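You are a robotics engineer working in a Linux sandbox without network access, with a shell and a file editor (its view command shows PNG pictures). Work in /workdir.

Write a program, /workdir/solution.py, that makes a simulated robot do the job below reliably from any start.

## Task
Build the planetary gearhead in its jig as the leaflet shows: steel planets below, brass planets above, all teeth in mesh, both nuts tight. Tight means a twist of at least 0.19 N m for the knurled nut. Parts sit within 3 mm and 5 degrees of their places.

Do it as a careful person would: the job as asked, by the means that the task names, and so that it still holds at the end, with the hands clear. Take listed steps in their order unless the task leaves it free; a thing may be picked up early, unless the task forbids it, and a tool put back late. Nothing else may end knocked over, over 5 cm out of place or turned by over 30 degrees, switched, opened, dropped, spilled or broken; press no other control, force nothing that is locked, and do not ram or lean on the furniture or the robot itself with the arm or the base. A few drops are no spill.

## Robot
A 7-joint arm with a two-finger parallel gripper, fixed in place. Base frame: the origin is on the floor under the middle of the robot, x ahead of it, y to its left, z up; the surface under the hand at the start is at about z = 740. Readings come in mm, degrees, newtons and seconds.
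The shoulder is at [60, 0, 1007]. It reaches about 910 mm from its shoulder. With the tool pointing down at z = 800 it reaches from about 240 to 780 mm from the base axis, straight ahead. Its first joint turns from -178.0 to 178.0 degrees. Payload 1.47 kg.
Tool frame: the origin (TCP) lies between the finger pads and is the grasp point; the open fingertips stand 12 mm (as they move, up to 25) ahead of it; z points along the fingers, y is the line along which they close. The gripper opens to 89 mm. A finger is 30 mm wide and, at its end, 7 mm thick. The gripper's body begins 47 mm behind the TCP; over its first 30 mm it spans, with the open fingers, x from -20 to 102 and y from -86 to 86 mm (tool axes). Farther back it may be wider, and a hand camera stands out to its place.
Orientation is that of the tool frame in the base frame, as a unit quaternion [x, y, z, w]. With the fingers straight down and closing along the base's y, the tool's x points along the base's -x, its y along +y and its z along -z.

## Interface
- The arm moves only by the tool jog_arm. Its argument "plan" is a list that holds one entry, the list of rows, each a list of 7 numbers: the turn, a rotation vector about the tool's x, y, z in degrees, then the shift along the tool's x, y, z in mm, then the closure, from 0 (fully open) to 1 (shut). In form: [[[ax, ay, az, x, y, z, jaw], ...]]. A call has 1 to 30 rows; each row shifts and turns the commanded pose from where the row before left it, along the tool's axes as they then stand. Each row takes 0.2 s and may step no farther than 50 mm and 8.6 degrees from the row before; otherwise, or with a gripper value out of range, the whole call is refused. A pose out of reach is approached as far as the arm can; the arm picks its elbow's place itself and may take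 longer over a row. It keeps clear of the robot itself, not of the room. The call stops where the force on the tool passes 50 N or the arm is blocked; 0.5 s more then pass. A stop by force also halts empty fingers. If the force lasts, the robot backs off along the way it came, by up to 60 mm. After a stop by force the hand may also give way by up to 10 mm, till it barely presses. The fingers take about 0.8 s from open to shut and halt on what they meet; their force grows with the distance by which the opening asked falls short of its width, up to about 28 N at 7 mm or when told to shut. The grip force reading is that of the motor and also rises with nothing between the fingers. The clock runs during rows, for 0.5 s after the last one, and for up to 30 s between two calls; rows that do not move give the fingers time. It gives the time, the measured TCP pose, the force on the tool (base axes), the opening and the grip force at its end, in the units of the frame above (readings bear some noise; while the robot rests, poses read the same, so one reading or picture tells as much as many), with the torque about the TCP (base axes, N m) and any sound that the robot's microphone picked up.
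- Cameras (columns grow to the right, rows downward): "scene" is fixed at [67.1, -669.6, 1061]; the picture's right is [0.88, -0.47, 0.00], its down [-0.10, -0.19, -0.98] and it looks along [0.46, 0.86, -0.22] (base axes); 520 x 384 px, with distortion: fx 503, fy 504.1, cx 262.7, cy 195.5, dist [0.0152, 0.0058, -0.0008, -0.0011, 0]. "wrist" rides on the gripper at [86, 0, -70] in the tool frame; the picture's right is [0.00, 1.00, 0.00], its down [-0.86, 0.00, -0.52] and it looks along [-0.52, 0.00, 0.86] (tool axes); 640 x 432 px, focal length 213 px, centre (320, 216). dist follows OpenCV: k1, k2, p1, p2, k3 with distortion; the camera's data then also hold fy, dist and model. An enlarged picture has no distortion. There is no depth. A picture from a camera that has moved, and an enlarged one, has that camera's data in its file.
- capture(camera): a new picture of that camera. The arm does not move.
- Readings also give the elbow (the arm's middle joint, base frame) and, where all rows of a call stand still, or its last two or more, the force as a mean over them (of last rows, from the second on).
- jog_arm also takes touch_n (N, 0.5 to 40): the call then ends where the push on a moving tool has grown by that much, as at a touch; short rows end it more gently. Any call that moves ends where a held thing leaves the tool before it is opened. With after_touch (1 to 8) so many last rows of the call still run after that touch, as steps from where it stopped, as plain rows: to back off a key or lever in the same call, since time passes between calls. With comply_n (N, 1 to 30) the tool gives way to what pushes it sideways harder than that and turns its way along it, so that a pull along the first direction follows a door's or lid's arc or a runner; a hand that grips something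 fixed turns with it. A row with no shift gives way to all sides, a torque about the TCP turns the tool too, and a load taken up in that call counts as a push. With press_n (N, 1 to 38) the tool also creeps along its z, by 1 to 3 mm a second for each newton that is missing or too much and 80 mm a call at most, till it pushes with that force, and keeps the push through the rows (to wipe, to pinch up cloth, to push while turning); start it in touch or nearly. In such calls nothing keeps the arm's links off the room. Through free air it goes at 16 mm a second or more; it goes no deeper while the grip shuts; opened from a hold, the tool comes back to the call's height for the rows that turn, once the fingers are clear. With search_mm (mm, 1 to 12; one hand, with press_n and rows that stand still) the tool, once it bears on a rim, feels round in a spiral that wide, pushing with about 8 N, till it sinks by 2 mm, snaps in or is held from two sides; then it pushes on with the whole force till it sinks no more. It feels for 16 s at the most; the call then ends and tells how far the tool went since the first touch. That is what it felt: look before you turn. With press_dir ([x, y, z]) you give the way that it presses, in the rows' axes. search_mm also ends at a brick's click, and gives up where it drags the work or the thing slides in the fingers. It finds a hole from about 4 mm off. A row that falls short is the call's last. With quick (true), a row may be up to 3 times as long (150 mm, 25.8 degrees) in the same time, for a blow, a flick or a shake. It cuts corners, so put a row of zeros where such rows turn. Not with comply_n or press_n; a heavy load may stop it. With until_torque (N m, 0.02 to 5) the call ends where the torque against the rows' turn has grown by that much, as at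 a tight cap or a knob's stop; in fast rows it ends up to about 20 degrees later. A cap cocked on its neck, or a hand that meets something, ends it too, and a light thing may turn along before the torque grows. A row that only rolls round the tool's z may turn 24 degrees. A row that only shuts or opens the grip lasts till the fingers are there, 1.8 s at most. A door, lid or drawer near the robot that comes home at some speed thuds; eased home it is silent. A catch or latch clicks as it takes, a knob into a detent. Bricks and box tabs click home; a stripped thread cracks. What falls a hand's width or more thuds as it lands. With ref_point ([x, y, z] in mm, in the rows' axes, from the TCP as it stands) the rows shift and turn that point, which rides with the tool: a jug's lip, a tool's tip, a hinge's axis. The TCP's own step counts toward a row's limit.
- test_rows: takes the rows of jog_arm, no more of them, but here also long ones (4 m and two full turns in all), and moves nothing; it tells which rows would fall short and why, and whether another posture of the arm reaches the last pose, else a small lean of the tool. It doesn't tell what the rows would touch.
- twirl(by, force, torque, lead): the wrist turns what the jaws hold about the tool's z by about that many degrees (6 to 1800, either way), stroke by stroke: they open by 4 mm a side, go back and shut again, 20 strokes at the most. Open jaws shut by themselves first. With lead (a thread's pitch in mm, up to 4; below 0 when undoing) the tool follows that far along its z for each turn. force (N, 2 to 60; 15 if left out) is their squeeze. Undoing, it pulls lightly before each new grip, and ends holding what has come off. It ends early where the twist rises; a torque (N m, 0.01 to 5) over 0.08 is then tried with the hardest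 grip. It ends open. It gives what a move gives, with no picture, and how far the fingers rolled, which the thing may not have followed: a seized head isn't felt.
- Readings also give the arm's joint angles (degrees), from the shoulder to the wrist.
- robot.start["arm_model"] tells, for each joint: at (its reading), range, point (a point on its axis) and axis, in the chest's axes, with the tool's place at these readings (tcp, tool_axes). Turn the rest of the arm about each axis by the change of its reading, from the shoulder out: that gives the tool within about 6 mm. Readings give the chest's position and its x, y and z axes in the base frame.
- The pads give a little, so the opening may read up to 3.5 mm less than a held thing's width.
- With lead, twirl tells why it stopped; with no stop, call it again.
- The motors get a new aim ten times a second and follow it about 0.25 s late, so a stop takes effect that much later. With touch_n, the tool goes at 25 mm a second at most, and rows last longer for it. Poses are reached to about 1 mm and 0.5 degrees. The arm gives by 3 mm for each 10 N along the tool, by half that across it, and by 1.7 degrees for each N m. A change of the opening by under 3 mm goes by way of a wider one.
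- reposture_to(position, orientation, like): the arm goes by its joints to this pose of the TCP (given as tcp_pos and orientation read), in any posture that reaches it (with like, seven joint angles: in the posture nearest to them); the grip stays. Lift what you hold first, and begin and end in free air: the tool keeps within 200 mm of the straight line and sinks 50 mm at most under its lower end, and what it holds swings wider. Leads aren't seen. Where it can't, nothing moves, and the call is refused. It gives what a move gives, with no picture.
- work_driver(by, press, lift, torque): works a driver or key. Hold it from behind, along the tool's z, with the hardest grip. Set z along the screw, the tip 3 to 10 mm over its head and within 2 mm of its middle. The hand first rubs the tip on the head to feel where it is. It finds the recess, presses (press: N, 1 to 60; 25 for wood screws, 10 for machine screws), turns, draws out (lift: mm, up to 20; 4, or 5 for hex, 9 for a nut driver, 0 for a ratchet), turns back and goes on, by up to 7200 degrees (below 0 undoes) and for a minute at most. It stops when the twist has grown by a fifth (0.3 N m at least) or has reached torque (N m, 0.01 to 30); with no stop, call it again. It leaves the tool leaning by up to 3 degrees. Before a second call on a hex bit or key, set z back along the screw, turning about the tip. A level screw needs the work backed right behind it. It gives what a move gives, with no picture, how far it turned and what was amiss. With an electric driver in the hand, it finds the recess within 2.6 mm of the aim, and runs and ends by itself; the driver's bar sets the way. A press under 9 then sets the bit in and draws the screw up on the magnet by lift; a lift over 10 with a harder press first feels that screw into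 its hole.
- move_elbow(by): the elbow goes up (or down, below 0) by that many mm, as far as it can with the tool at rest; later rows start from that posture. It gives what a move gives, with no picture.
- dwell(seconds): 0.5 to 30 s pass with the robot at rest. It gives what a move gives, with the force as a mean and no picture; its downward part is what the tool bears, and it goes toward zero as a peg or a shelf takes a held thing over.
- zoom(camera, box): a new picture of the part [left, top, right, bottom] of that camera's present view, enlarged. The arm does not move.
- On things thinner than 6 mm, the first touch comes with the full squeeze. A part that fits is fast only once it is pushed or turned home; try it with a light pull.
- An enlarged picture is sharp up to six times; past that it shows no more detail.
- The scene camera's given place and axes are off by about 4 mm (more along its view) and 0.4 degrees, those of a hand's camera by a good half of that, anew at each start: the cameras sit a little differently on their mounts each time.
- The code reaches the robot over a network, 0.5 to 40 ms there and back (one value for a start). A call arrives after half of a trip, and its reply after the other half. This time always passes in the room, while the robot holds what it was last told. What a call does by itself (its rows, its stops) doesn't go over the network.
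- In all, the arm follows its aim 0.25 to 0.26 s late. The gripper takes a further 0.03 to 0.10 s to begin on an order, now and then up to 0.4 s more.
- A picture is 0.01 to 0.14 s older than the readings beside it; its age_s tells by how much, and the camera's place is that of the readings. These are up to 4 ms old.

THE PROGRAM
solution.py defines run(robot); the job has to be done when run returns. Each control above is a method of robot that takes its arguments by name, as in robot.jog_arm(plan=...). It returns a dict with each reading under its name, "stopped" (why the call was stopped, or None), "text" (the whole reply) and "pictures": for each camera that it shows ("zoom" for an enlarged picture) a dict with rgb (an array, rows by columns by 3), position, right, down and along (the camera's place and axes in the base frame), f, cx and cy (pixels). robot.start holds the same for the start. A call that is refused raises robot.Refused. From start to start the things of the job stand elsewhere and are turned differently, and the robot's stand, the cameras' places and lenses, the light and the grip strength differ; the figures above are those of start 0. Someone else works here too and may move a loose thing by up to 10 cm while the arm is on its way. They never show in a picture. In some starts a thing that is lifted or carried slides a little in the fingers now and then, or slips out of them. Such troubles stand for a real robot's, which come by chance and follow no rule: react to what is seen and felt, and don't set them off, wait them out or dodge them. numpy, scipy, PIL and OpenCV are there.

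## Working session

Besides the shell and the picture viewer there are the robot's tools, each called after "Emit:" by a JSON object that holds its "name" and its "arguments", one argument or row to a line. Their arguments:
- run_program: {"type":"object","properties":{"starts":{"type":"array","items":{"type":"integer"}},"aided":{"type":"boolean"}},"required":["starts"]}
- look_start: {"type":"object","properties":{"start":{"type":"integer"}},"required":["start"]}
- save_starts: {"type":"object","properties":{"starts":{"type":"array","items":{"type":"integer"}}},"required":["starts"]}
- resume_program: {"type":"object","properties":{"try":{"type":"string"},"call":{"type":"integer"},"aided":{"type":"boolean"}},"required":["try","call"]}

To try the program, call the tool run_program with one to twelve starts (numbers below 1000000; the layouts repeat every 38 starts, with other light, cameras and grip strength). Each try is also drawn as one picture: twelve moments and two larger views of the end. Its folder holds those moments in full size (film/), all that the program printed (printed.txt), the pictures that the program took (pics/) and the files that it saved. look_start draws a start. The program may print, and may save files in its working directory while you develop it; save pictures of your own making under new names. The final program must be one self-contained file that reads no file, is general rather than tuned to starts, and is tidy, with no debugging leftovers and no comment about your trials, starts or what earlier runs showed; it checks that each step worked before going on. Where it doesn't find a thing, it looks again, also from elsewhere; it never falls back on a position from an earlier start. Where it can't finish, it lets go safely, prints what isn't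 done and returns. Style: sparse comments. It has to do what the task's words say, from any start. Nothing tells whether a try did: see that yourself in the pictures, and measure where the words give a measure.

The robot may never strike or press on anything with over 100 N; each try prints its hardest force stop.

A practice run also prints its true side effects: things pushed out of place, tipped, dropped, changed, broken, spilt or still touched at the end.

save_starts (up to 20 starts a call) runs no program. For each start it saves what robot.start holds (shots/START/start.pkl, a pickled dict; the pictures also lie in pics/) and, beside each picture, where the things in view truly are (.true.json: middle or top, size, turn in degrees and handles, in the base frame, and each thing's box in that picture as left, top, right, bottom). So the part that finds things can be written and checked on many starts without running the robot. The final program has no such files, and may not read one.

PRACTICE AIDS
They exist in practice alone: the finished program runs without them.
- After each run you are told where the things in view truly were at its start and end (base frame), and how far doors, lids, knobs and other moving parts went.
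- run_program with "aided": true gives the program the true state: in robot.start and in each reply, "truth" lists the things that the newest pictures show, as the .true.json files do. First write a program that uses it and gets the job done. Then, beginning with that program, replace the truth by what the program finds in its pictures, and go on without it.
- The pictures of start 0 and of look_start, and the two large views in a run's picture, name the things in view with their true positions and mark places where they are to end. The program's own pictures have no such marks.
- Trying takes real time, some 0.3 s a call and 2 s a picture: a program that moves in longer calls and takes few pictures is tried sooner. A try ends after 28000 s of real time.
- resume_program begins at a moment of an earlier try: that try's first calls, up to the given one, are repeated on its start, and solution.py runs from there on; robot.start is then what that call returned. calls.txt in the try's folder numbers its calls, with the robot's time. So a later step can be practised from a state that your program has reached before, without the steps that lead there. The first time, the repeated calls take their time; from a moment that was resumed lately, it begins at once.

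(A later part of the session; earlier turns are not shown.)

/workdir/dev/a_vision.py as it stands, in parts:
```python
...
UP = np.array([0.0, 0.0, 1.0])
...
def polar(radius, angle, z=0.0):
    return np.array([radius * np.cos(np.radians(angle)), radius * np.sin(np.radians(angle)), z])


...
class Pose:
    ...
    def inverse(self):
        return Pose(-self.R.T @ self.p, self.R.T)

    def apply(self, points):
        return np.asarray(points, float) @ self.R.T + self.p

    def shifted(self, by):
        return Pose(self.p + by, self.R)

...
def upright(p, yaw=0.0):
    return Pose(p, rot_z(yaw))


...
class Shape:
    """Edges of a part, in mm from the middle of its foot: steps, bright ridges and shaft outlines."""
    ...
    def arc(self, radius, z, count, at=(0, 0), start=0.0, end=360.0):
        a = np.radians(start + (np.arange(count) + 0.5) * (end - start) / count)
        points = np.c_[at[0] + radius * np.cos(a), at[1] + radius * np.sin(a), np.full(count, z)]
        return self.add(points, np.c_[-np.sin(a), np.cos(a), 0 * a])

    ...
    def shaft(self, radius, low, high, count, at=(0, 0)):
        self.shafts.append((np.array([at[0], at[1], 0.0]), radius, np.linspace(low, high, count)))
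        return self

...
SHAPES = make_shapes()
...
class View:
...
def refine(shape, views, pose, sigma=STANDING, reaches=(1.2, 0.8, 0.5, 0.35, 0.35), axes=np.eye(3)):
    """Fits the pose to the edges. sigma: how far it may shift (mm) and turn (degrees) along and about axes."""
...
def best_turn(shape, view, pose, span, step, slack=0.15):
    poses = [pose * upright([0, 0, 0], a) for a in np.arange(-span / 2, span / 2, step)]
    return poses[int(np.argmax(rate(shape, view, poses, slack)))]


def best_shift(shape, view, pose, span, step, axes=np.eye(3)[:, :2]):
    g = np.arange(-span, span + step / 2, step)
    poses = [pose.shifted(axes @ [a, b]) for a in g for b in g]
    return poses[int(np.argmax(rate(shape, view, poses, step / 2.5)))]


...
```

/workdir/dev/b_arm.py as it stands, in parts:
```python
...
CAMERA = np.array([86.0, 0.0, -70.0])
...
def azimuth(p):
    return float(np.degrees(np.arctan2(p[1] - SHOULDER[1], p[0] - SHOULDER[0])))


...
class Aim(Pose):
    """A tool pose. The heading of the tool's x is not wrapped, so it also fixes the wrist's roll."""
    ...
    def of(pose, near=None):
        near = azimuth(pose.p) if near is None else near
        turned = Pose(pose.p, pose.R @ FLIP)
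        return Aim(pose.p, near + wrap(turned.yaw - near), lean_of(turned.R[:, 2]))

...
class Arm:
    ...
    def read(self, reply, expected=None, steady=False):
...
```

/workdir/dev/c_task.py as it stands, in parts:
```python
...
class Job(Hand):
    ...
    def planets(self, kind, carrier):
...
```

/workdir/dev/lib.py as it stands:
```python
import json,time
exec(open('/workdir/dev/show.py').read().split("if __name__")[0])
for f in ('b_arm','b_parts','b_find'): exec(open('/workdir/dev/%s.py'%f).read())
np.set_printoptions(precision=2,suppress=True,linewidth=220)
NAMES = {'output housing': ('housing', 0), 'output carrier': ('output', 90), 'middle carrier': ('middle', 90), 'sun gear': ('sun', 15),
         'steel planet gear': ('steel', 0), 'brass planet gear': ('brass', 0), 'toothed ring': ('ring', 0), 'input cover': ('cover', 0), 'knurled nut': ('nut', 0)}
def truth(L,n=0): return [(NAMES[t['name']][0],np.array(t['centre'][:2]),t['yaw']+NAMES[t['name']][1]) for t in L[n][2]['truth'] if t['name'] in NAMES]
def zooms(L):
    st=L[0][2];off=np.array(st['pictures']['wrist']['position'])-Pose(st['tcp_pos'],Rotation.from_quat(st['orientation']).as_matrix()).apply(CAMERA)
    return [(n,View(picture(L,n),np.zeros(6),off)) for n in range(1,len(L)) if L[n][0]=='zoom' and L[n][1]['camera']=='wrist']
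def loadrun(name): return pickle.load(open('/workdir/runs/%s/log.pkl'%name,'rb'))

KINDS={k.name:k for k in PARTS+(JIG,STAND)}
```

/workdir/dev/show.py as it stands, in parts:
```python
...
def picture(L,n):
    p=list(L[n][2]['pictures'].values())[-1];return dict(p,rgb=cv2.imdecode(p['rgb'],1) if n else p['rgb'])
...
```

```bash
cd /workdir; python3 - <<'E'
exec(open('/workdir/dev/lib.py').read())
L,F=loadrun('014_start1')
print(L[181][2]['text'])
print([ (j['range']) for j in L[0][2]['arm_model']['joints']] if 'joints' in L[0][2]['arm_model'] else L[0][2]['arm_model'])
for run in ('014_start1','014_start6','014_start9'):
    L,F=loadrun(run)
    print(run)
    for n in list(range(1,len(L),14 if run[-1]=='1' else 40))+([179,181] if run[-1]=='1' else []):
        while 'joint angles' not in L[n][2]: n-=1
        o=L[n][2];a=Aim.of(Pose(o['tcp_pos'],Rotation.from_quat(o['orientation']).as_matrix()))
        print(n,np.array(o['joint angles']),np.array(o['elbow']),'az %.0f az-h %.0f'%(azimuth(a.p),azimuth(a.p)-a.heading),o.get("joints allow a turn about the tool's z of"))
E
```

```text
t: 272.9
tcp_pos: [591.3, 367.4, 920.9]
orientation: [0.711, -0.703, -0.003, -0.002]
force: [-0.6, 0.3, 0.1]
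moment: [0.02, 0.0, -0.02]
finger_gap: 66.3
gripper_force: 0.0
joint angles: [175.3, -71.7, -89.2, 67.1, -73.2, 97.3, 152.9]
elbow: [338.2, 27.5, 1097.9]
out of reach, approached as far as the arm can: row 3 (row 3: joint 1 at its end (1 is at the shoulder); short by 26.0 mm and 0.0 degrees)
joints allow a turn about the tool's z of: [20.0, -320.0]
chest position: [0.1, -0.2, 1007.1]
chest axes: [[1.0, -0.0002, 0.0], [0.0002, 1.0, 0.0], [0.0, 0.0, 1.0]]
{'at': [43.5, -12.28, -2.96, 110.73, -0.65, 81.54, -139.29], 'range': [[-175.0, 175.0], [-116.0, 118.0], [-175.0, 175.0], [-3.0, 181.0], [-175.0, 175.0], [-95.0, 178.0], [-175.0, 175.0]], 'point': [[60.0, 0.0, 0.0], [60.0, 0.0, 0.0], [14.8, -42.9, 286.3], [53.8, -9.6, 297.4], [319.8, 218.2, 323.7], [319.8, 218.2, 323.7], [377.5, 267.7, 226.7]], 'axis': [[0.0, 0.0, 1.0], [-0.6884, 0.7253, 0.0], [-0.1542, -0.1464, 0.9771], [-0.6509, 0.759, 0.011], [0.7498, 0.6451, -0.1472], [-0.6523, 0.758, -0.0003], [0.0002, -0.0003, -1.0]], 'slides': [False, False, False, False, False, False, False], 'tcp': [377.5, 267.7, 76.9], 'tool_axes': [[-1.0, 0.0, -0.0002], [0.0, 1.0, -0.0003], [0.0002, -0.0003, -1.0]]}
014_start1
1 [ 42.6  12.9  -1.5  95.4   0.1  71.9 -93.6] [ 145.1   81.8 1280. ] az 41 az-h -94 None
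13 [  3.7  13.8 -25.6  95.6   6.5  72.1 -98.2] [ 175.1  -15.2 1278.8] az -19 az-h -94 [300.0, -80.0]
28 [  4.7  -8.4  -4.1 143.5 -29.9  38.4  -6.8] [  69.4   -4.3 1305.6] az -5 az-h -36 [180.0, -170.0]
42 [ -3.6  47.7  14.4  76.  -12.5  57.9 -42.8] [ 311.7    1.  1167.3] az 6 az-h -49 [240.0, -150.0]
57 [  9.7  13.6  -9.2 111.6   2.5  55.1  89.8] [ 182.4   12.9 1281.3] az 1 az-h 92 [90.0, -270.0]
70 [ 38.   -8.3 -12.1 152.4  -3.1  35.7   5.9] [  74.1   -3.3 1304.8] az 26 az-h 4 [170.0, -220.0]
84 [  3.    3.  -30.  121.7   1.9  56.    8.5] [ 121.2  -23.4 1297.3] az -26 az-h 10 [160.0, -180.0]
99 [  1.6   8.8 -15.2 114.8   2.9  56.4 -72.4] [ 156.    -9.4 1286.6] az -13 az-h -70 [250.0, -100.0]
113 [ 11.1  30.6 -41.1 121.1  31.7  39.3  22.5] [ 244.2   -0.2 1236.6] az -29 az-h 45 [170.0, -260.0]
126 [  15.3    1.5  -31.3  123.5    1.    55.1 -102. ] [ 117.   -12.  1299.1] az -16 az-h -101 [270.0, -70.0]
140 [ 58.1  17.8 -65.5 128.6  22.6  45.6 -17.2] [ 158.    69.1 1280.3] az -6 az-h -1 [220.0, -170.0]
154 [ 112.2  -29.2 -115.5  104.6  -29.    64.9   12.2] [ 167.4 -133.8 1250.1] az -13 az-h -8 [180.0, -210.0]
169 [ 123.5  -12.1 -127.5  120.1  -11.9   53.4   92.9] [ 145.4  -54.3 1286.2] az -6 az-h 84 [80.0, -300.0]
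183 [170.6 -70.7 -87.6  78.  -71.6  95.9 159.2] [ 341.7    6.1 1104.5] az 37 az-h 126 [20.0, -330.0]
197 [175.5 -72.2 -88.8  66.8 -74.1  97.9 152.6] [ 340.9   27.2 1097.3] az 35 az-h 124 [20.0, -320.0]
179 [ 175.4  -49.8 -114.5   79.2  -45.1   79.   150. ] [ 303.3   28.5 1180.1] az 37 az-h 126 [20.0, -330.0]
181 [175.3 -71.7 -89.2  67.1 -73.2  97.3 152.9] [ 338.2   27.5 1097.9] az 35 az-h 124 [20.0, -320.0]
014_start6
1 [-50.6  12.7   2.   95.7  -0.3  71.7 -93.7] [ 137.8  -89.3 1277.6] az -49 az-h -94 None
40 [ 23.9  54.4   1.   43.1  -0.9  82.7 114.6] [ 304.7  110.6 1137.1] az 24 az-h 114 [60.0, -300.0]
81 [-21.3  16.6  27.6 107.5  -9.1  58.1 -70.9] [ 186.4  -22.5 1275.5] az 4 az-h -77 [250.0, -130.0]
121 [-10.3  32.7  26.6  95.2 -15.8  57.  -66.1] [ 259.4  -10.9 1227.7] az 12 az-h -76 [260.0, -130.0]
161 [-17.   32.    5.6 104.9  -4.3  43.2  -0.3] [ 251.9  -52.7 1229.2] az -12 az-h -3 [210.0, -200.0]
200 [ 5.1 30.   0.2 83.7 -0.3 66.1 71.4] [ 251.    18.7 1237.4] az 5 az-h 71 [110.0, -270.0]
241 [ -3.8  28.6  14.4  97.6  -7.4  54.3 -56.7] [ 242.1   -0.9 1236.9] az 9 az-h -61 [270.0, -140.0]
281 [ -4.3  15.9  12.7 131.   -6.   33.7  62.6] [ 190.1    1.7 1275.6] az 9 az-h 58 [120.0, -270.0]
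321 [-17.3  31.3  34.3  98.5 -19.9  54.7 -75. ] [ 250.7  -29.2 1234.2] az 12 az-h -88 [270.0, -120.0]
361 [-27.5  23.4   1.   93.9  -0.3  62.7  -6.5] [ 206.4  -75.1 1254.4] az -27 az-h -7 [190.0, -180.0]
401 [ -2.8  29.8  14.9  95.3  -8.1  56.4 -39.1] [ 251.6    1.2 1238. ] az 10 az-h -44 [250.0, -160.0]
441 [ -5.   27.6  17.8  96.8 -11.   54.8 -61.6] [ 241.     0.6 1243.1] az 10 az-h -69 [270.0, -140.0]
481 [ -0.4  14.4  10.6 110.6  -2.6  55.   -3.5] [ 183.7    9.9 1277.7] az 10 az-h -5 [180.0, -180.0]
014_start9
1 [ 41.8  12.6  -0.8  95.7   0.4  71.6 -94.2] [ 145.9   76.8 1280.2] az 41 az-h -94 None
40 [ 31.6  55.2 -16.4  43.   13.5  83.4 110.5] [ 297.   129.1 1133.7] az 25 az-h 115 [70.0, -300.0]
81 [ 29.2  54.1  -0.4  43.8   0.3  82.2 118.6] [ 294.6  129.8 1135.1] az 29 az-h 119 [60.0, -300.0]
121 [  4.2  21.8  -3.3 107.8   2.1  52.1 -60.7] [ 218.3    8.9 1260.3] az 1 az-h -59 [270.0, -120.0]
161 [ 26.2   9.2 -21.6 114.7   4.   56.7  92.6] [ 155.1   24.6 1285.9] az 6 az-h 96 [80.0, -270.0]
201 [  9.7  49.9 -11.8  77.8  11.4  53.3  50.6] [ 314.1   33.5 1156.6] az 1 az-h 57 [140.0, -250.0]
241 [  8.    2.3  12.1 122.3  -0.6  55.5  55.7] [ 120.1   21.6 1298.6] az 20 az-h 55 [120.0, -230.0]
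281 [-17.5   6.6   9.  113.7  -1.   59.7 -93.1] [ 142.2  -19.3 1292.2] az -9 az-h -94 [270.0, -80.0]
320 [ 23.   17.  -25.3 109.7   9.1  55.1  83. ] [ 191.3   30.4 1272.6] az -0 az-h 89 [120.0, -270.0]
361 [ -7.5   0.9  18.9 157.4  -0.9  21.8  74.5] [ 116.    11.2 1299.5] az 12 az-h 74 [100.0, -250.0]
401 [ -1.2  16.9  -3.5 109.8   1.7  53.6  13.5] [ 195.4   -5.6 1271.2] az -4 az-h 15 None
441 [  4.8  15.9  -0.6 108.2   0.1  56.3   3.8] [ 187.5    8.3 1273.6] az 4 az-h 4 [180.0, -210.0]
```

```bash
cd /workdir; cat >> dev/lib.py <<'E'
def tcp_at(L,n):
    while isinstance(L[n][2],str) or 'tcp_pos' not in L[n][2]: n-=1
    o=L[n][2];return Pose(o['tcp_pos'],Rotation.from_quat(o['orientation']).as_matrix())
def fit_view(L,f,n=None):
    """view n with the same correction as the logged fit f"""
    v0=View(picture(L,f[2]),np.zeros(6));true=Pose(f[3],f[4])
    if n is None: v0.camera=true;return v0
    v=View(picture(L,n),np.zeros(6))
    st=L[0][2];off=np.array(st['pictures']['wrist']['position'])-tcp_at(L,0).apply(CAMERA)
    m=v0.told.shifted(-off).inverse()*true
    v.camera=v.told.shifted(-off)*m
    return v
def prev_zoom(L,n):
    n-=1
    while L[n][0]!='zoom': n-=1
    return n
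E
cat > /tmp/h.py <<'E'
exec(open('/workdir/dev/lib.py').read())
def pins(top,disc=0,skirt=False):
    s=Shape()
    for angle in (0,120,240):
        at=polar(16.85,angle)
        s.arc(1.45,top+11.5,20,at).arc(2.46,top+10.4,20,at).shaft(2.46,top+2,top+9,6,at)
    return s
res={}
for run in ('014_start0','014_start1','014_start6','014_start9'):
    L,F=loadrun(run)
    base=[f for f in F if f[0]=='placed' and f[1]=='housing'][0];base=Pose(base[5],base[6]).apply(UP*28)
    for name,pl,z in (('output','steel',-44.2),('middle','brass',8.6)):
        K=KINDS[name];planets=[]
        for f in F:
            if f[0]!='placed': continue
            if f[1]==pl and len(planets)<3: planets.append(Pose(f[5],f[6]))
            if f[1]!=name: continue
            if run=='014_start6' and name=='middle' and planets: continue
            V=[fit_view(L,f,prev_zoom(L,f[2])),fit_view(L,f)]
            P=[refine(SHAPES[pl],V,p,(50,50,50,.01,.01,50))[0].apply(UP*12) for p in planets]
            old=Pose(f[5],f[6])
            seed=upright(base+UP*z,old.yaw)
            S=pins(K.face)
            a=best_turn(S,V[0],best_shift(S,V[0],seed,1.5,.3),16,1)
            a=best_shift(S,V[0],a,1,.25)
            b,sb=refine(S,V,a,(50,50,.5,1,1,50),(0.8,.5,.35,.35))
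            c,sc=refine(K.shape,V,b,(50,50,.5,1,1,50),(.5,.35,.35))
            def err(q):
                Q=q.apply([polar(16.85,t,K.face+11.5) for t in (0,120,240)])
                return np.array([min(np.linalg.norm((Q-p)[:,:2],axis=1)) for p in P])
            print(run[-1],f[2],name,'old',old.apply(UP*K.face)-base,err(old),'| pins',b.apply(UP*K.face)-base,'t%.1f s%.2f'%(b.tilt,sb),err(b),'| all',c.apply(UP*K.face)-base,err(c), 'pz',np.array([p[2]-12-base[2] for p in P]))
E
python3 /tmp/h.py
```

```text
0 85 output old [ 0.15 -0.88  8.17] [] | pins [ 0.48 -0.96  7.64] t0.3 s0.53 [] | all [ 0.51 -0.94  7.81] [] pz []
0 106 output old [ 0.14 -0.85  7.95] [0.46] | pins [ 0.35 -0.64  8.64] t1.4 s0.42 [0.33] | all [ 0.34 -0.55  8.67] [0.36] pz [8.46]
0 129 output old [ 0.65 -0.23  8.33] [0.46 0.49] | pins [ 0.73 -0.27  8.59] t0.6 s0.34 [0.3  0.34] | all [ 0.68 -0.28  8.51] [0.38 0.42] pz [7.98 7.99]
0 151 output old [ 0.78 -0.74  7.84] [0.46 0.4  0.42] | pins [ 0.5  -0.5   7.38] t1.5 s0.37 [0.33 0.38 0.38] | all [ 0.6  -0.51  7.53] [0.38 0.37 0.45] pz [8.44 8.58 8.56]
0 195 middle old [ 1.39 -0.28 29.34] [] | pins [ 1.22 -0.23 29.34] t0.9 s0.63 [] | all [ 1.34 -0.32 29.43] [] pz []
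0 220 middle old [ 1.05 -0.16 29.52] [0.2] | pins [ 1.23 -0.09 29.01] t1.3 s0.44 [0.03] | all [ 1.23 -0.19 28.84] [0.06] pz [28.96]
0 245 middle old [ 1.89 -1.07 29.48] [0.6  0.42] | pins [ 1.51 -0.55 28.86] t0.6 s0.34 [0.27 0.65] | all [ 1.65 -0.58 29.08] [0.45 0.68] pz [29.85 29.61]
0 267 middle old [ 1.28 -1.03 29.01] [0.48 0.45 0.39] | pins [ 1.35 -1.05 28.99] t2.3 s0.38 [0.48 0.36 0.18] | all [ 1.3  -0.94 29.  ] [0.5  0.46 0.32] pz [28.7  28.84 28.93]
1 81 output old [0.34 0.31 8.52] [] | pins [0.37 0.47 8.35] t1.2 s0.58 [] | all [0.28 0.51 8.43] [] pz []
1 102 output old [0.61 0.36 8.27] [0.18] | pins [0.74 0.29 8.26] t1.3 s0.47 [0.25] | all [0.77 0.35 8.52] [0.23] pz [8.32]
1 127 output old [0.54 0.23 8.16] [0.84 1.23] | pins [0.81 0.12 8.16] t1.3 s0.41 [0.5  0.66] | all [0.76 0.16 8.12] [0.47 0.61] pz [8.36 8.3 ]
1 153 output old [0.24 0.16 7.71] [0.41 0.65 0.17] | pins [0.47 0.78 7.43] t0.4 s0.36 [0.33 0.33 0.59] | all [0.54 0.77 7.3 ] [0.37 0.2  0.51] pz [7.99 7.97 7.94]
6 82 output old [ 0.85  0.49 10.03] [] | pins [0.56 0.51 7.87] t0.1 s0.58 [] | all [0.6  0.47 7.85] [] pz []
6 105 output old [0.46 0.39 9.75] [0.97] | pins [0.77 0.36 8.59] t1.8 s0.40 [0.57] | all [0.76 0.38 8.81] [0.53] pz [8.78]
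6 132 output old [-0.24  0.44  9.01] [1.34 1.  ] | pins [-0.34  0.63  7.73] t0.6 s0.37 [0.49 0.57] | all [-0.35  0.59  7.96] [0.5  0.69] pz [8.25 8.35]
6 176 output old [0.71 0.76 7.98] [0.49 0.35 0.4 ] | pins [0.61 1.22 7.84] t1.6 s0.37 [0.32 0.47 0.28] | all [0.49 1.13 7.52] [0.4  0.64 0.38] pz [8.21 8.38 8.34]
6 223 middle old [ 2.77  3.55 30.59] [] | pins [ 0.19 -0.55 29.17] t0.8 s0.44 [] | all [ 0.23 -0.56 29.25] [] pz []
9 102 output old [-0.74  0.81  8.41] [] | pins [-0.59  0.87  8.58] t0.1 s0.63 [] | all [-0.64  0.85  8.69] [] pz []
9 125 output old [-0.08  1.05  8.72] [1.32] | pins [-0.04 -0.34  8.67] t1.2 s0.41 [2.1] | all [-0.08 -0.29  8.64] [2.19] pz [8.89]
9 164 output old [-0.09  0.36  8.8 ] [0.62 0.47] | pins [-0.1   0.35  8.24] t1.0 s0.43 [0.42 0.29] | all [-0.14  0.34  8.24] [0.43 0.29] pz [8.13 8.27]
9 190 output old [-0.31  0.66  8.39] [0.29 0.18 0.49] | pins [-0.67  0.78  7.72] t1.0 s0.44 [0.56 0.14 0.36] | all [-0.68  0.78  7.52] [0.56 0.02 0.37] pz [9.13 9.09 9.01]
9 238 middle old [ 0.89  0.07 29.18] [] | pins [ 0.83 -0.02 29.16] t0.4 s0.64 [] | all [ 0.82  0.03 29.08] [] pz []
9 259 middle old [ 1.33  0.31 29.71] [0.21] | pins [ 1.27  0.39 29.6 ] t1.6 s0.54 [0.14] | all [ 1.32  0.34 29.7 ] [0.16] pz [29.66]
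9 282 middle old [ 1.65  1.11 29.31] [0.55 0.53] | pins [ 1.59  0.93 29.62] t2.0 s0.47 [0.39 0.26] | all [ 1.55  1.05 29.71] [0.37 0.27] pz [29.23 29.21]
9 306 middle old [ 0.93  1.16 29.32] [0.47 0.85 0.59] | pins [ 0.59  0.84 28.37] t1.2 s0.39 [0.39 0.84 0.69] | all [ 0.46  0.9  28.29] [0.35 0.82 0.7 ] pz [29.42 29.37 29.35]
```

```bash
cd /workdir; ls; wc -l dev/*.py; cat dev/build.sh
```

```text
__pycache__
dev
pics
runs
shots
solution.py
start0
   371 dev/a_vision.py
   188 dev/b_arm.py
   152 dev/b_find.py
   109 dev/b_parts.py
    48 dev/base0.py
   447 dev/c_task.py
    15 dev/calls.py
    52 dev/geo.py
    29 dev/lib.py
     9 dev/mont.py
    37 dev/show.py
   122 dev/t1.py
   208 dev/t2.py
   231 dev/t3.py
    16 dev/t4.py
    59 dev/z_log.py
  2093 total
#!/bin/bash
# usage: build.sh taskfile [run_dir call]
cd /workdir
{ cat dev/a_vision.py dev/b_arm.py dev/b_parts.py dev/b_find.py ${1:-dev/c_task.py}; if [ -n "$2" ]; then echo "REPLAY = ('$(ls -d /workdir/runs/$2*)/log.pkl', $3)"; else echo "REPLAY = None"; fi; cat dev/z_log.py; } > solution.py
python3 -m py_compile solution.py
```

```bash
cd /workdir; cat dev/a_vision.py
```

```text
"""Builds the two-stage planetary gearhead in its jig, in the leaflet's order."""
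import itertools

import cv2
import numpy as np
from scipy.optimize import least_squares
from scipy.spatial.transform import Rotation

UP = np.array([0.0, 0.0, 1.0])
BENCH_Z = 740.0


# ---------------------------------------------------------------- geometry

def unit(v):
    return v / np.linalg.norm(v, axis=-1, keepdims=True)


def wrap(angle, period=360.0):
    return (angle + period / 2) % period - period / 2


def rot(vector):
    return Rotation.from_rotvec(vector, degrees=True).as_matrix()


def rotvec(matrix):
    return Rotation.from_matrix(matrix).as_rotvec(degrees=True)


def rot_z(angle):
    return rot([0, 0, angle])


def polar(radius, angle, z=0.0):
    return np.array([radius * np.cos(np.radians(angle)), radius * np.sin(np.radians(angle)), z])


def lean_of(axis):
    """Rotation vector of the shortest turn from straight up to the axis."""
    side = np.cross(UP, axis)
    size = np.linalg.norm(side)
    return side / max(size, 1e-9) * np.degrees(np.arctan2(size, axis[2]))


class Pose:
    def __init__(self, p, R=None):
        self.p = np.array(p, float)
        self.R = np.eye(3) if R is None else np.array(R, float)

    def __mul__(self, other):
        return Pose(self.p + self.R @ other.p, self.R @ other.R)

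    def inverse(self):
        return Pose(-self.R.T @ self.p, self.R.T)

    def apply(self, points):
        return np.asarray(points, float) @ self.R.T + self.p

    def shifted(self, by):
        return Pose(self.p + by, self.R)

    @property
    def yaw(self):
        R = rot(lean_of(self.R[:, 2])).T @ self.R
        return float(np.degrees(np.arctan2(R[1, 0], R[0, 0])))

    @property
    def tilt(self):
        return float(np.linalg.norm(lean_of(self.R[:, 2])))


def upright(p, yaw=0.0):
    return Pose(p, rot_z(yaw))


# ---------------------------------------------------------------- edge models

class Shape:
    """Edges of a part, in mm from the middle of its foot: steps, bright ridges and shaft outlines."""

    def __init__(self):
        self.points, self.tangents = np.zeros((0, 3)), np.zeros((0, 3))
        self.ridge = np.zeros(0, bool)
        self.shafts = []

    def add(self, points, tangents, ridge=False):
        self.points = np.vstack([self.points, points])
        self.tangents = np.vstack([self.tangents, np.broadcast_to(tangents, points.shape)])
        self.ridge = np.r_[self.ridge, np.full(len(points), ridge)]
        return self

    def arc(self, radius, z, count, at=(0, 0), start=0.0, end=360.0):
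        a = np.radians(start + (np.arange(count) + 0.5) * (end - start) / count)
        points = np.c_[at[0] + radius * np.cos(a), at[1] + radius * np.sin(a), np.full(count, z)]
        return self.add(points, np.c_[-np.sin(a), np.cos(a), 0 * a])

    def line(self, a, b, count, ridge=False):
        a, b = np.array(a, float), np.array(b, float)
        return self.add(a + np.outer((np.arange(count) + 0.5) / count, b - a), unit(b - a), ridge)

    def teeth(self, number, first, inner, outer, z, count):
        for angle in first + np.arange(number) * 360 / number:
            self.line(polar(inner, angle, z), polar(outer, angle, z), count, ridge=True)
        return self

    def shaft(self, radius, low, high, count, at=(0, 0)):
        self.shafts.append((np.array([at[0], at[1], 0.0]), radius, np.linspace(low, high, count)))
        return self

    def frame(self, x0, x1, y0, y1, z):
        for x in (x0, x1):
            self.line((x, y0 + 5, z), (x, y1 - 5, z), 16)
        for y in (y0, y1):
            self.line((x0 + 5, y, z), (x1 - 5, y, z), 32)
        return self

    def eared(self, z):
        for s in (1, -1):
            self.arc(29.8, z, 36, start=90 * s - 72, end=90 * s + 72)
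            self.line((47.9 * s, -5, z), (47.9 * s, 5, z), 6)
            for t in (1, -1):
                self.line((31 * s, 7.9 * t, z), (45 * s, 7.9 * t, z), 12)
        return self

    def seen_from(self, eye):
        points, tangents, ridge = [self.points], [self.tangents], [self.ridge]
        for centre, radius, heights in self.shafts:
            across = (eye - centre) * [1, 1, 0]
            if np.linalg.norm(across) < 0.25 * abs(eye[2] - heights[-1]):
                continue
            side = np.cross(UP, unit(across)) * radius
            for s in (1, -1):
                points.append(centre + s * side + np.outer(heights, UP))
                tangents.append(np.tile(UP, (len(heights), 1)))
                ridge.append(np.zeros(len(heights), bool))
        return np.vstack(points), np.vstack(tangents), np.concatenate(ridge)


PIN_RADIUS = 16.8
STUD = 40.0
JIG_TOP = 40.0


def carrier_shape(top):
    shape = Shape()
    for angle in range(0, 360, 15):
        for radius, z in ((20.62, top), (21.35, top - 0.67)):
            shape.line(polar(radius, angle, z), polar(radius, angle + 15, z), 2)
    for angle in (0, 120, 240):
        at = polar(PIN_RADIUS + 0.05, angle)
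        shape.arc(1.45, top + 11.5, 12, at).arc(2.46, top + 10.4, 12, at).shaft(2.46, top + 2, top + 9, 6, at)
    return shape


def make_shapes():
    planet = Shape().arc(6.58, 12, 36).arc(3.4, 12, 24).teeth(12, 0, 7.2, 9.4, 12, 4)
    housing = Shape().eared(27.8).arc(12.85, 28, 36).arc(11.3, 28, 24).arc(7.9, 28, 24)
    ring = Shape().eared(21.2).arc(27.3, 21.4, 60).teeth(36, 5, 24.2, 26.2, 21.0, 2)
    cover = Shape().eared(9.9).arc(17.58, 12.1, 60)
    for s in (1, -1):
        housing.shaft(2.5, 35, 75, 10, (STUD * s, 0))
        ring.arc(3.6, 21.4, 16, (STUD * s, 0))
        cover.arc(3.6, 10, 16, (STUD * s, 0))
    sun = Shape().arc(4.0, 33, 24).arc(5.9, 31, 24).shaft(5.95, 18, 30, 8).teeth(12, 0, 7.2, 9.4, 14, 4)
    jig = Shape().arc(18.75, JIG_TOP, 48).frame(-73.5, 73.5, -46.7, 46.7, 10)
    for s in (1, -1):
        for v in (8.73, 14.92, -8.73, -14.92):
            jig.line((34.5 * s, v, JIG_TOP + 4), (45.5 * s, v, JIG_TOP + 4), 8)
    stand = Shape().arc(10.5, 24, 30).arc(6.6, 24, 20, (-80.5, 0)).frame(-108, 32, -26, 42, 23.5)
    return {'jig': jig, 'stand': stand, 'housing': housing, 'output': carrier_shape(52.2), 'middle': carrier_shape(20.4), 'steel': planet,
            'brass': planet, 'ring': ring, 'sun': sun, 'cover': cover,
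            'nut': Shape().arc(12.08, 20, 60).arc(3.2, 20, 24)}


SHAPES = make_shapes()


# ---------------------------------------------------------------- pictures

class View:
    def __init__(self, picture, mount, offset=0.0):
        self.rgb = np.asarray(picture['rgb'])
        self.f, self.centre = float(picture['f']), np.array([picture['cx'], picture['cy']], float)
        u, _, v = np.linalg.svd(np.array([picture['right'], picture['down'], picture['along']], float).T)
        self.told = Pose(np.array(picture['position'], float) - offset, u @ v)
        self.size = np.array(self.rgb.shape[1::-1], float)
        self.smooth = cv2.GaussianBlur(self.rgb.astype(np.float32), (0, 0), 0.8)
        self.correct(mount)

    def correct(self, mount):
        self.camera = self.told * Pose(mount[:3], rot(mount[3:]))

    def depth(self, points):
        return (points - self.camera.p) @ self.camera.R[:, 2]

    def project(self, points):
        d = (points - self.camera.p) @ self.camera.R
        return self.centre + self.f * d[..., :2] / np.maximum(d[..., 2:], 1e-3)

    def on_plane(self, pixels, z):
        pixels = np.asarray(pixels, float)
        rays = np.concatenate([(pixels - self.centre) / self.f, np.ones(pixels.shape[:-1] + (1,))], -1)
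        rays = rays @ self.camera.R.T
        return self.camera.p + rays * (z - self.camera.p[2]) / np.minimum(rays[..., 2:], -1e-3)

    def inside(self, pixels, margin=1.0):
        return np.all((pixels >= margin) & (pixels <= self.size - 1 - margin), axis=-1)

    def sample(self, pixels, image=None):
        grid = pixels.reshape(-1, pixels.shape[-2], 2).astype(np.float32)
        image = self.smooth if image is None else image
        out = cv2.remap(image, grid, None, cv2.INTER_LINEAR, borderMode=cv2.BORDER_REPLICATE)
        return out.reshape(pixels.shape[:-1] + image.shape[2:])

    def response(self, points, tangents, ridge, offsets):
        """Edge strength (0 to 1) at offsets (mm) across model edges; also their pixels, normals and px per mm."""
        pixels = self.project(points)
        along = unit(self.project(points + 0.1 * tangents) - pixels + 1e-9)
        normal = np.stack([along[..., 1], -along[..., 0]], -1)
        scale = self.f / np.maximum(self.depth(points), 1.0)
        at = pixels[..., None, :] + normal[..., None, :] * (scale[..., None] * offsets)[..., None]
        reach = np.where(ridge, np.maximum(0.45 * scale, 1.5), 1.0)
        step = (normal * reach[..., None])[..., None, :]
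        left, middle, right = self.sample(at - step), self.sample(at), self.sample(at + step)
        line = np.maximum((middle - np.maximum(left, right)).sum(-1), 0) / 1.7
        strength = np.where(ridge[..., None], line, np.linalg.norm(right - left, axis=-1))
        return strength / (strength + 12.0) * self.inside(at, 3), pixels, normal, scale


def match(shape, view, pose, reach):
    """Model points that have an edge within reach (mm), with that edge's pixel, normal and weight."""
    points, tangents, ridge = shape.seen_from(pose.inverse().apply(view.camera.p))
    offsets = np.linspace(-reach, reach, 2 * int(np.clip(reach / 0.06, 6, 30)) + 1)
    g, pixels, normal, scale = view.response(pose.apply(points), tangents @ pose.R.T, ridge, offsets)
    peak = (g[:, 1:-1] >= g[:, :-2]) & (g[:, 1:-1] > g[:, 2:])
    rated = g[:, 1:-1] * peak * (1 - 0.5 * (offsets[1:-1] / reach) ** 2)
    k, i = rated.argmax(1) + 1, np.arange(len(points))
    a, b, c = g[i, k - 1], g[i, k], g[i, k + 1]
    shift = offsets[k] + (offsets[1] - offsets[0]) * np.clip(0.5 * (a - c) / (a - 2 * b + c - 1e-9), -1, 1)
    weight = b * (rated.max(1) > 0.15)
    return points, pixels + normal * (shift * scale)[:, None], normal, weight, shift


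STANDING = (50, 50, 0.01, 0.01, 0.01, 50)
FREE = (50, 50, 50, 50, 50, 50)


def refine(shape, views, pose, sigma=STANDING, reaches=(1.2, 0.8, 0.5, 0.35, 0.35), axes=np.eye(3)):
    """Fits the pose to the edges. sigma: how far it may shift (mm) and turn (degrees) along and about axes."""
    first = pose
    pivot = shape.points.mean(0) * UP
    prior = 0.15 / (np.array(sigma, float) * np.r_[1, 1, 1, np.full(3, np.pi / 180)])
    for reach in reaches:
        found = [match(shape, view, pose, reach) for view in views]
        for _ in range(3):
            middle = pose.apply(pivot)
            gone = np.r_[axes.T @ (middle - first.apply(pivot)), axes.T @ np.radians(rotvec(pose.R @ first.R.T))]
            rows, errors = [np.diag(prior)], [-prior * gone]
            for view, (points, pixels, normal, weight, _) in zip(views, found):
                world = pose.apply(points)
                now = view.project(world)
                slope = np.c_[normal, -((now - view.centre) * normal).sum(1) / view.f] @ view.camera.R.T
                error = ((pixels - now) * normal).sum(1) * view.depth(world) / view.f
                w = np.sqrt(weight / (1 + (error / (0.35 * reach)) ** 2))
                rows.append(np.c_[slope @ axes, np.cross(world - middle, slope) @ axes] * w[:, None])
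                errors.append(error * w)
            step = np.linalg.lstsq(np.vstack(rows), np.concatenate(errors), rcond=None)[0]
            R = rot(np.degrees(axes @ step[3:])) @ pose.R
            pose = Pose(middle + axes @ step[:3] - R @ pivot, R)
    return pose, support(shape, views, pose)


def support(shape, views, pose):
    """Mean strength of the edges that lie on the model."""
    parts = []
    for view in views:
        _, _, _, weight, shift = match(shape, view, pose, 0.6)
        parts.append(weight * np.exp(-(shift / 0.3) ** 2))
    return float(np.concatenate(parts).mean())


def rate(shape, view, poses, slack=0.0):
    """Mean edge strength on the model for each of some poses that lie close together."""
    points, tangents, ridge = shape.seen_from(poses[len(poses) // 2].inverse().apply(view.camera.p))
    R, p = np.array([q.R for q in poses]), np.array([q.p for q in poses])
    offsets = np.array([-slack, 0, slack]) if slack else np.zeros(1)
    out = []
    for i in range(0, len(poses), 60):
        turned = R[i:i + 60].transpose(0, 2, 1)
        g = view.response(points @ turned + p[i:i + 60, None], tangents @ turned, ridge[None], offsets)[0]
        out.append(g.max(-1).mean(-1))
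    return np.concatenate(out)


def best_turn(shape, view, pose, span, step, slack=0.15):
    poses = [pose * upright([0, 0, 0], a) for a in np.arange(-span / 2, span / 2, step)]
    return poses[int(np.argmax(rate(shape, view, poses, slack)))]


def best_shift(shape, view, pose, span, step, axes=np.eye(3)[:, :2]):
    g = np.arange(-span, span + step / 2, step)
    poses = [pose.shifted(axes @ [a, b]) for a in g for b in g]
    return poses[int(np.argmax(rate(shape, view, poses, step / 2.5)))]


# ---------------------------------------------------------------- the jig and the camera's mount

LOCATORS = [np.array([[s * u, t * v, JIG_TOP + z] for u in (34.15, 45.95)
                      for v, z in ((8.73, 0.4), (14.92, 0.4), (14.92, 6), (10.1, 6), (8.73, 3.8))])
            for s in (1, -1) for t in (1, -1)]


def yellowness(rgb):
    rgb = rgb.astype(np.float32)
    return (rgb[..., 0] + rgb[..., 1]) / 2 - rgb[..., 2]


def outside(corners, pixels):
    """Signed distance of pixels from the convex outline of the corners."""
    hull = corners[cv2.convexHull(corners.astype(np.float32), returnPoints=False)[:, 0]]
    side = unit(np.roll(hull, -1, 0) - hull)
    normal = np.c_[side[:, 1], -side[:, 0]]
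    normal *= np.sign(((hull - hull.mean(0)) * normal).sum(1))[:, None]
    return ((pixels[:, None] - hull) * normal).sum(-1).max(1)


def locator_outlines(view, jig):
    yellow = yellowness(view.rgb)
    out = []
    for corners in LOCATORS:
        pixels = view.project(jig.apply(corners))
        size = np.ptp(pixels, axis=0).max()
        if not view.inside(pixels, 0.4 * size).all():
            continue
        low = np.maximum(pixels.min(0) - 0.6 * size, 0).astype(int)
        high = (pixels.max(0) + 0.6 * size).astype(int)
        patch = cv2.resize(yellow[low[1]:high[1], low[0]:high[0]], None, fx=4, fy=4, interpolation=cv2.INTER_CUBIC)
        level = np.percentile(patch, 97)
        area = cv2.contourArea(cv2.convexHull(pixels.astype(np.float32)))
        mask = (patch > 0.35 * level).astype(np.uint8)
        for contour in cv2.findContours(mask, cv2.RETR_EXTERNAL, cv2.CHAIN_APPROX_NONE)[0]:
            if level > 25 and 0.85 < cv2.contourArea(contour) / 16 / area < 1.15:
                edge = (contour[::max(1, len(contour) // 40), 0] + 0.5) / 4 - 0.5 + low
                if np.linalg.norm(edge.mean(0) - pixels.mean(0)) < 0.55 * size:
                    out.append((corners, edge))
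    return out


def calibrate(views, jig, mount):
    """The jig's pose and the error of the camera's mount, from the locators seen from all sides."""
    x = np.r_[jig.p, jig.yaw, mount]
    spread = np.r_[1e3, 1e3, 3.0, 1e3, 2.0, 2.0, 2.0, 0.3, 0.3, 0.3]
    usual = np.r_[jig.p[:2], BENCH_Z, jig.yaw, np.zeros(6)]

    def errors(x, outlines):
        pose, out = upright(x[:3], x[3]), [(x - usual) / spread * 0.3]
        for view, seen in zip(views, outlines):
            view.correct(x[4:])
            scale = view.depth(pose.apply(UP * JIG_TOP)) / view.f
            out += [outside(view.project(pose.apply(corners)), edge) * scale for corners, edge in seen]
        return np.concatenate(out)

    for _ in range(2):
        errors(x, [[] for _ in views])
        outlines = [locator_outlines(view, upright(x[:3], x[3])) for view in views]
        fit = least_squares(errors, x, args=(outlines,), loss='soft_l1', f_scale=0.3)
        x = fit.x
    return upright(x[:3], x[3]), x[4:], sum(map(len, outlines)), float(np.median(np.abs(fit.fun)))
```

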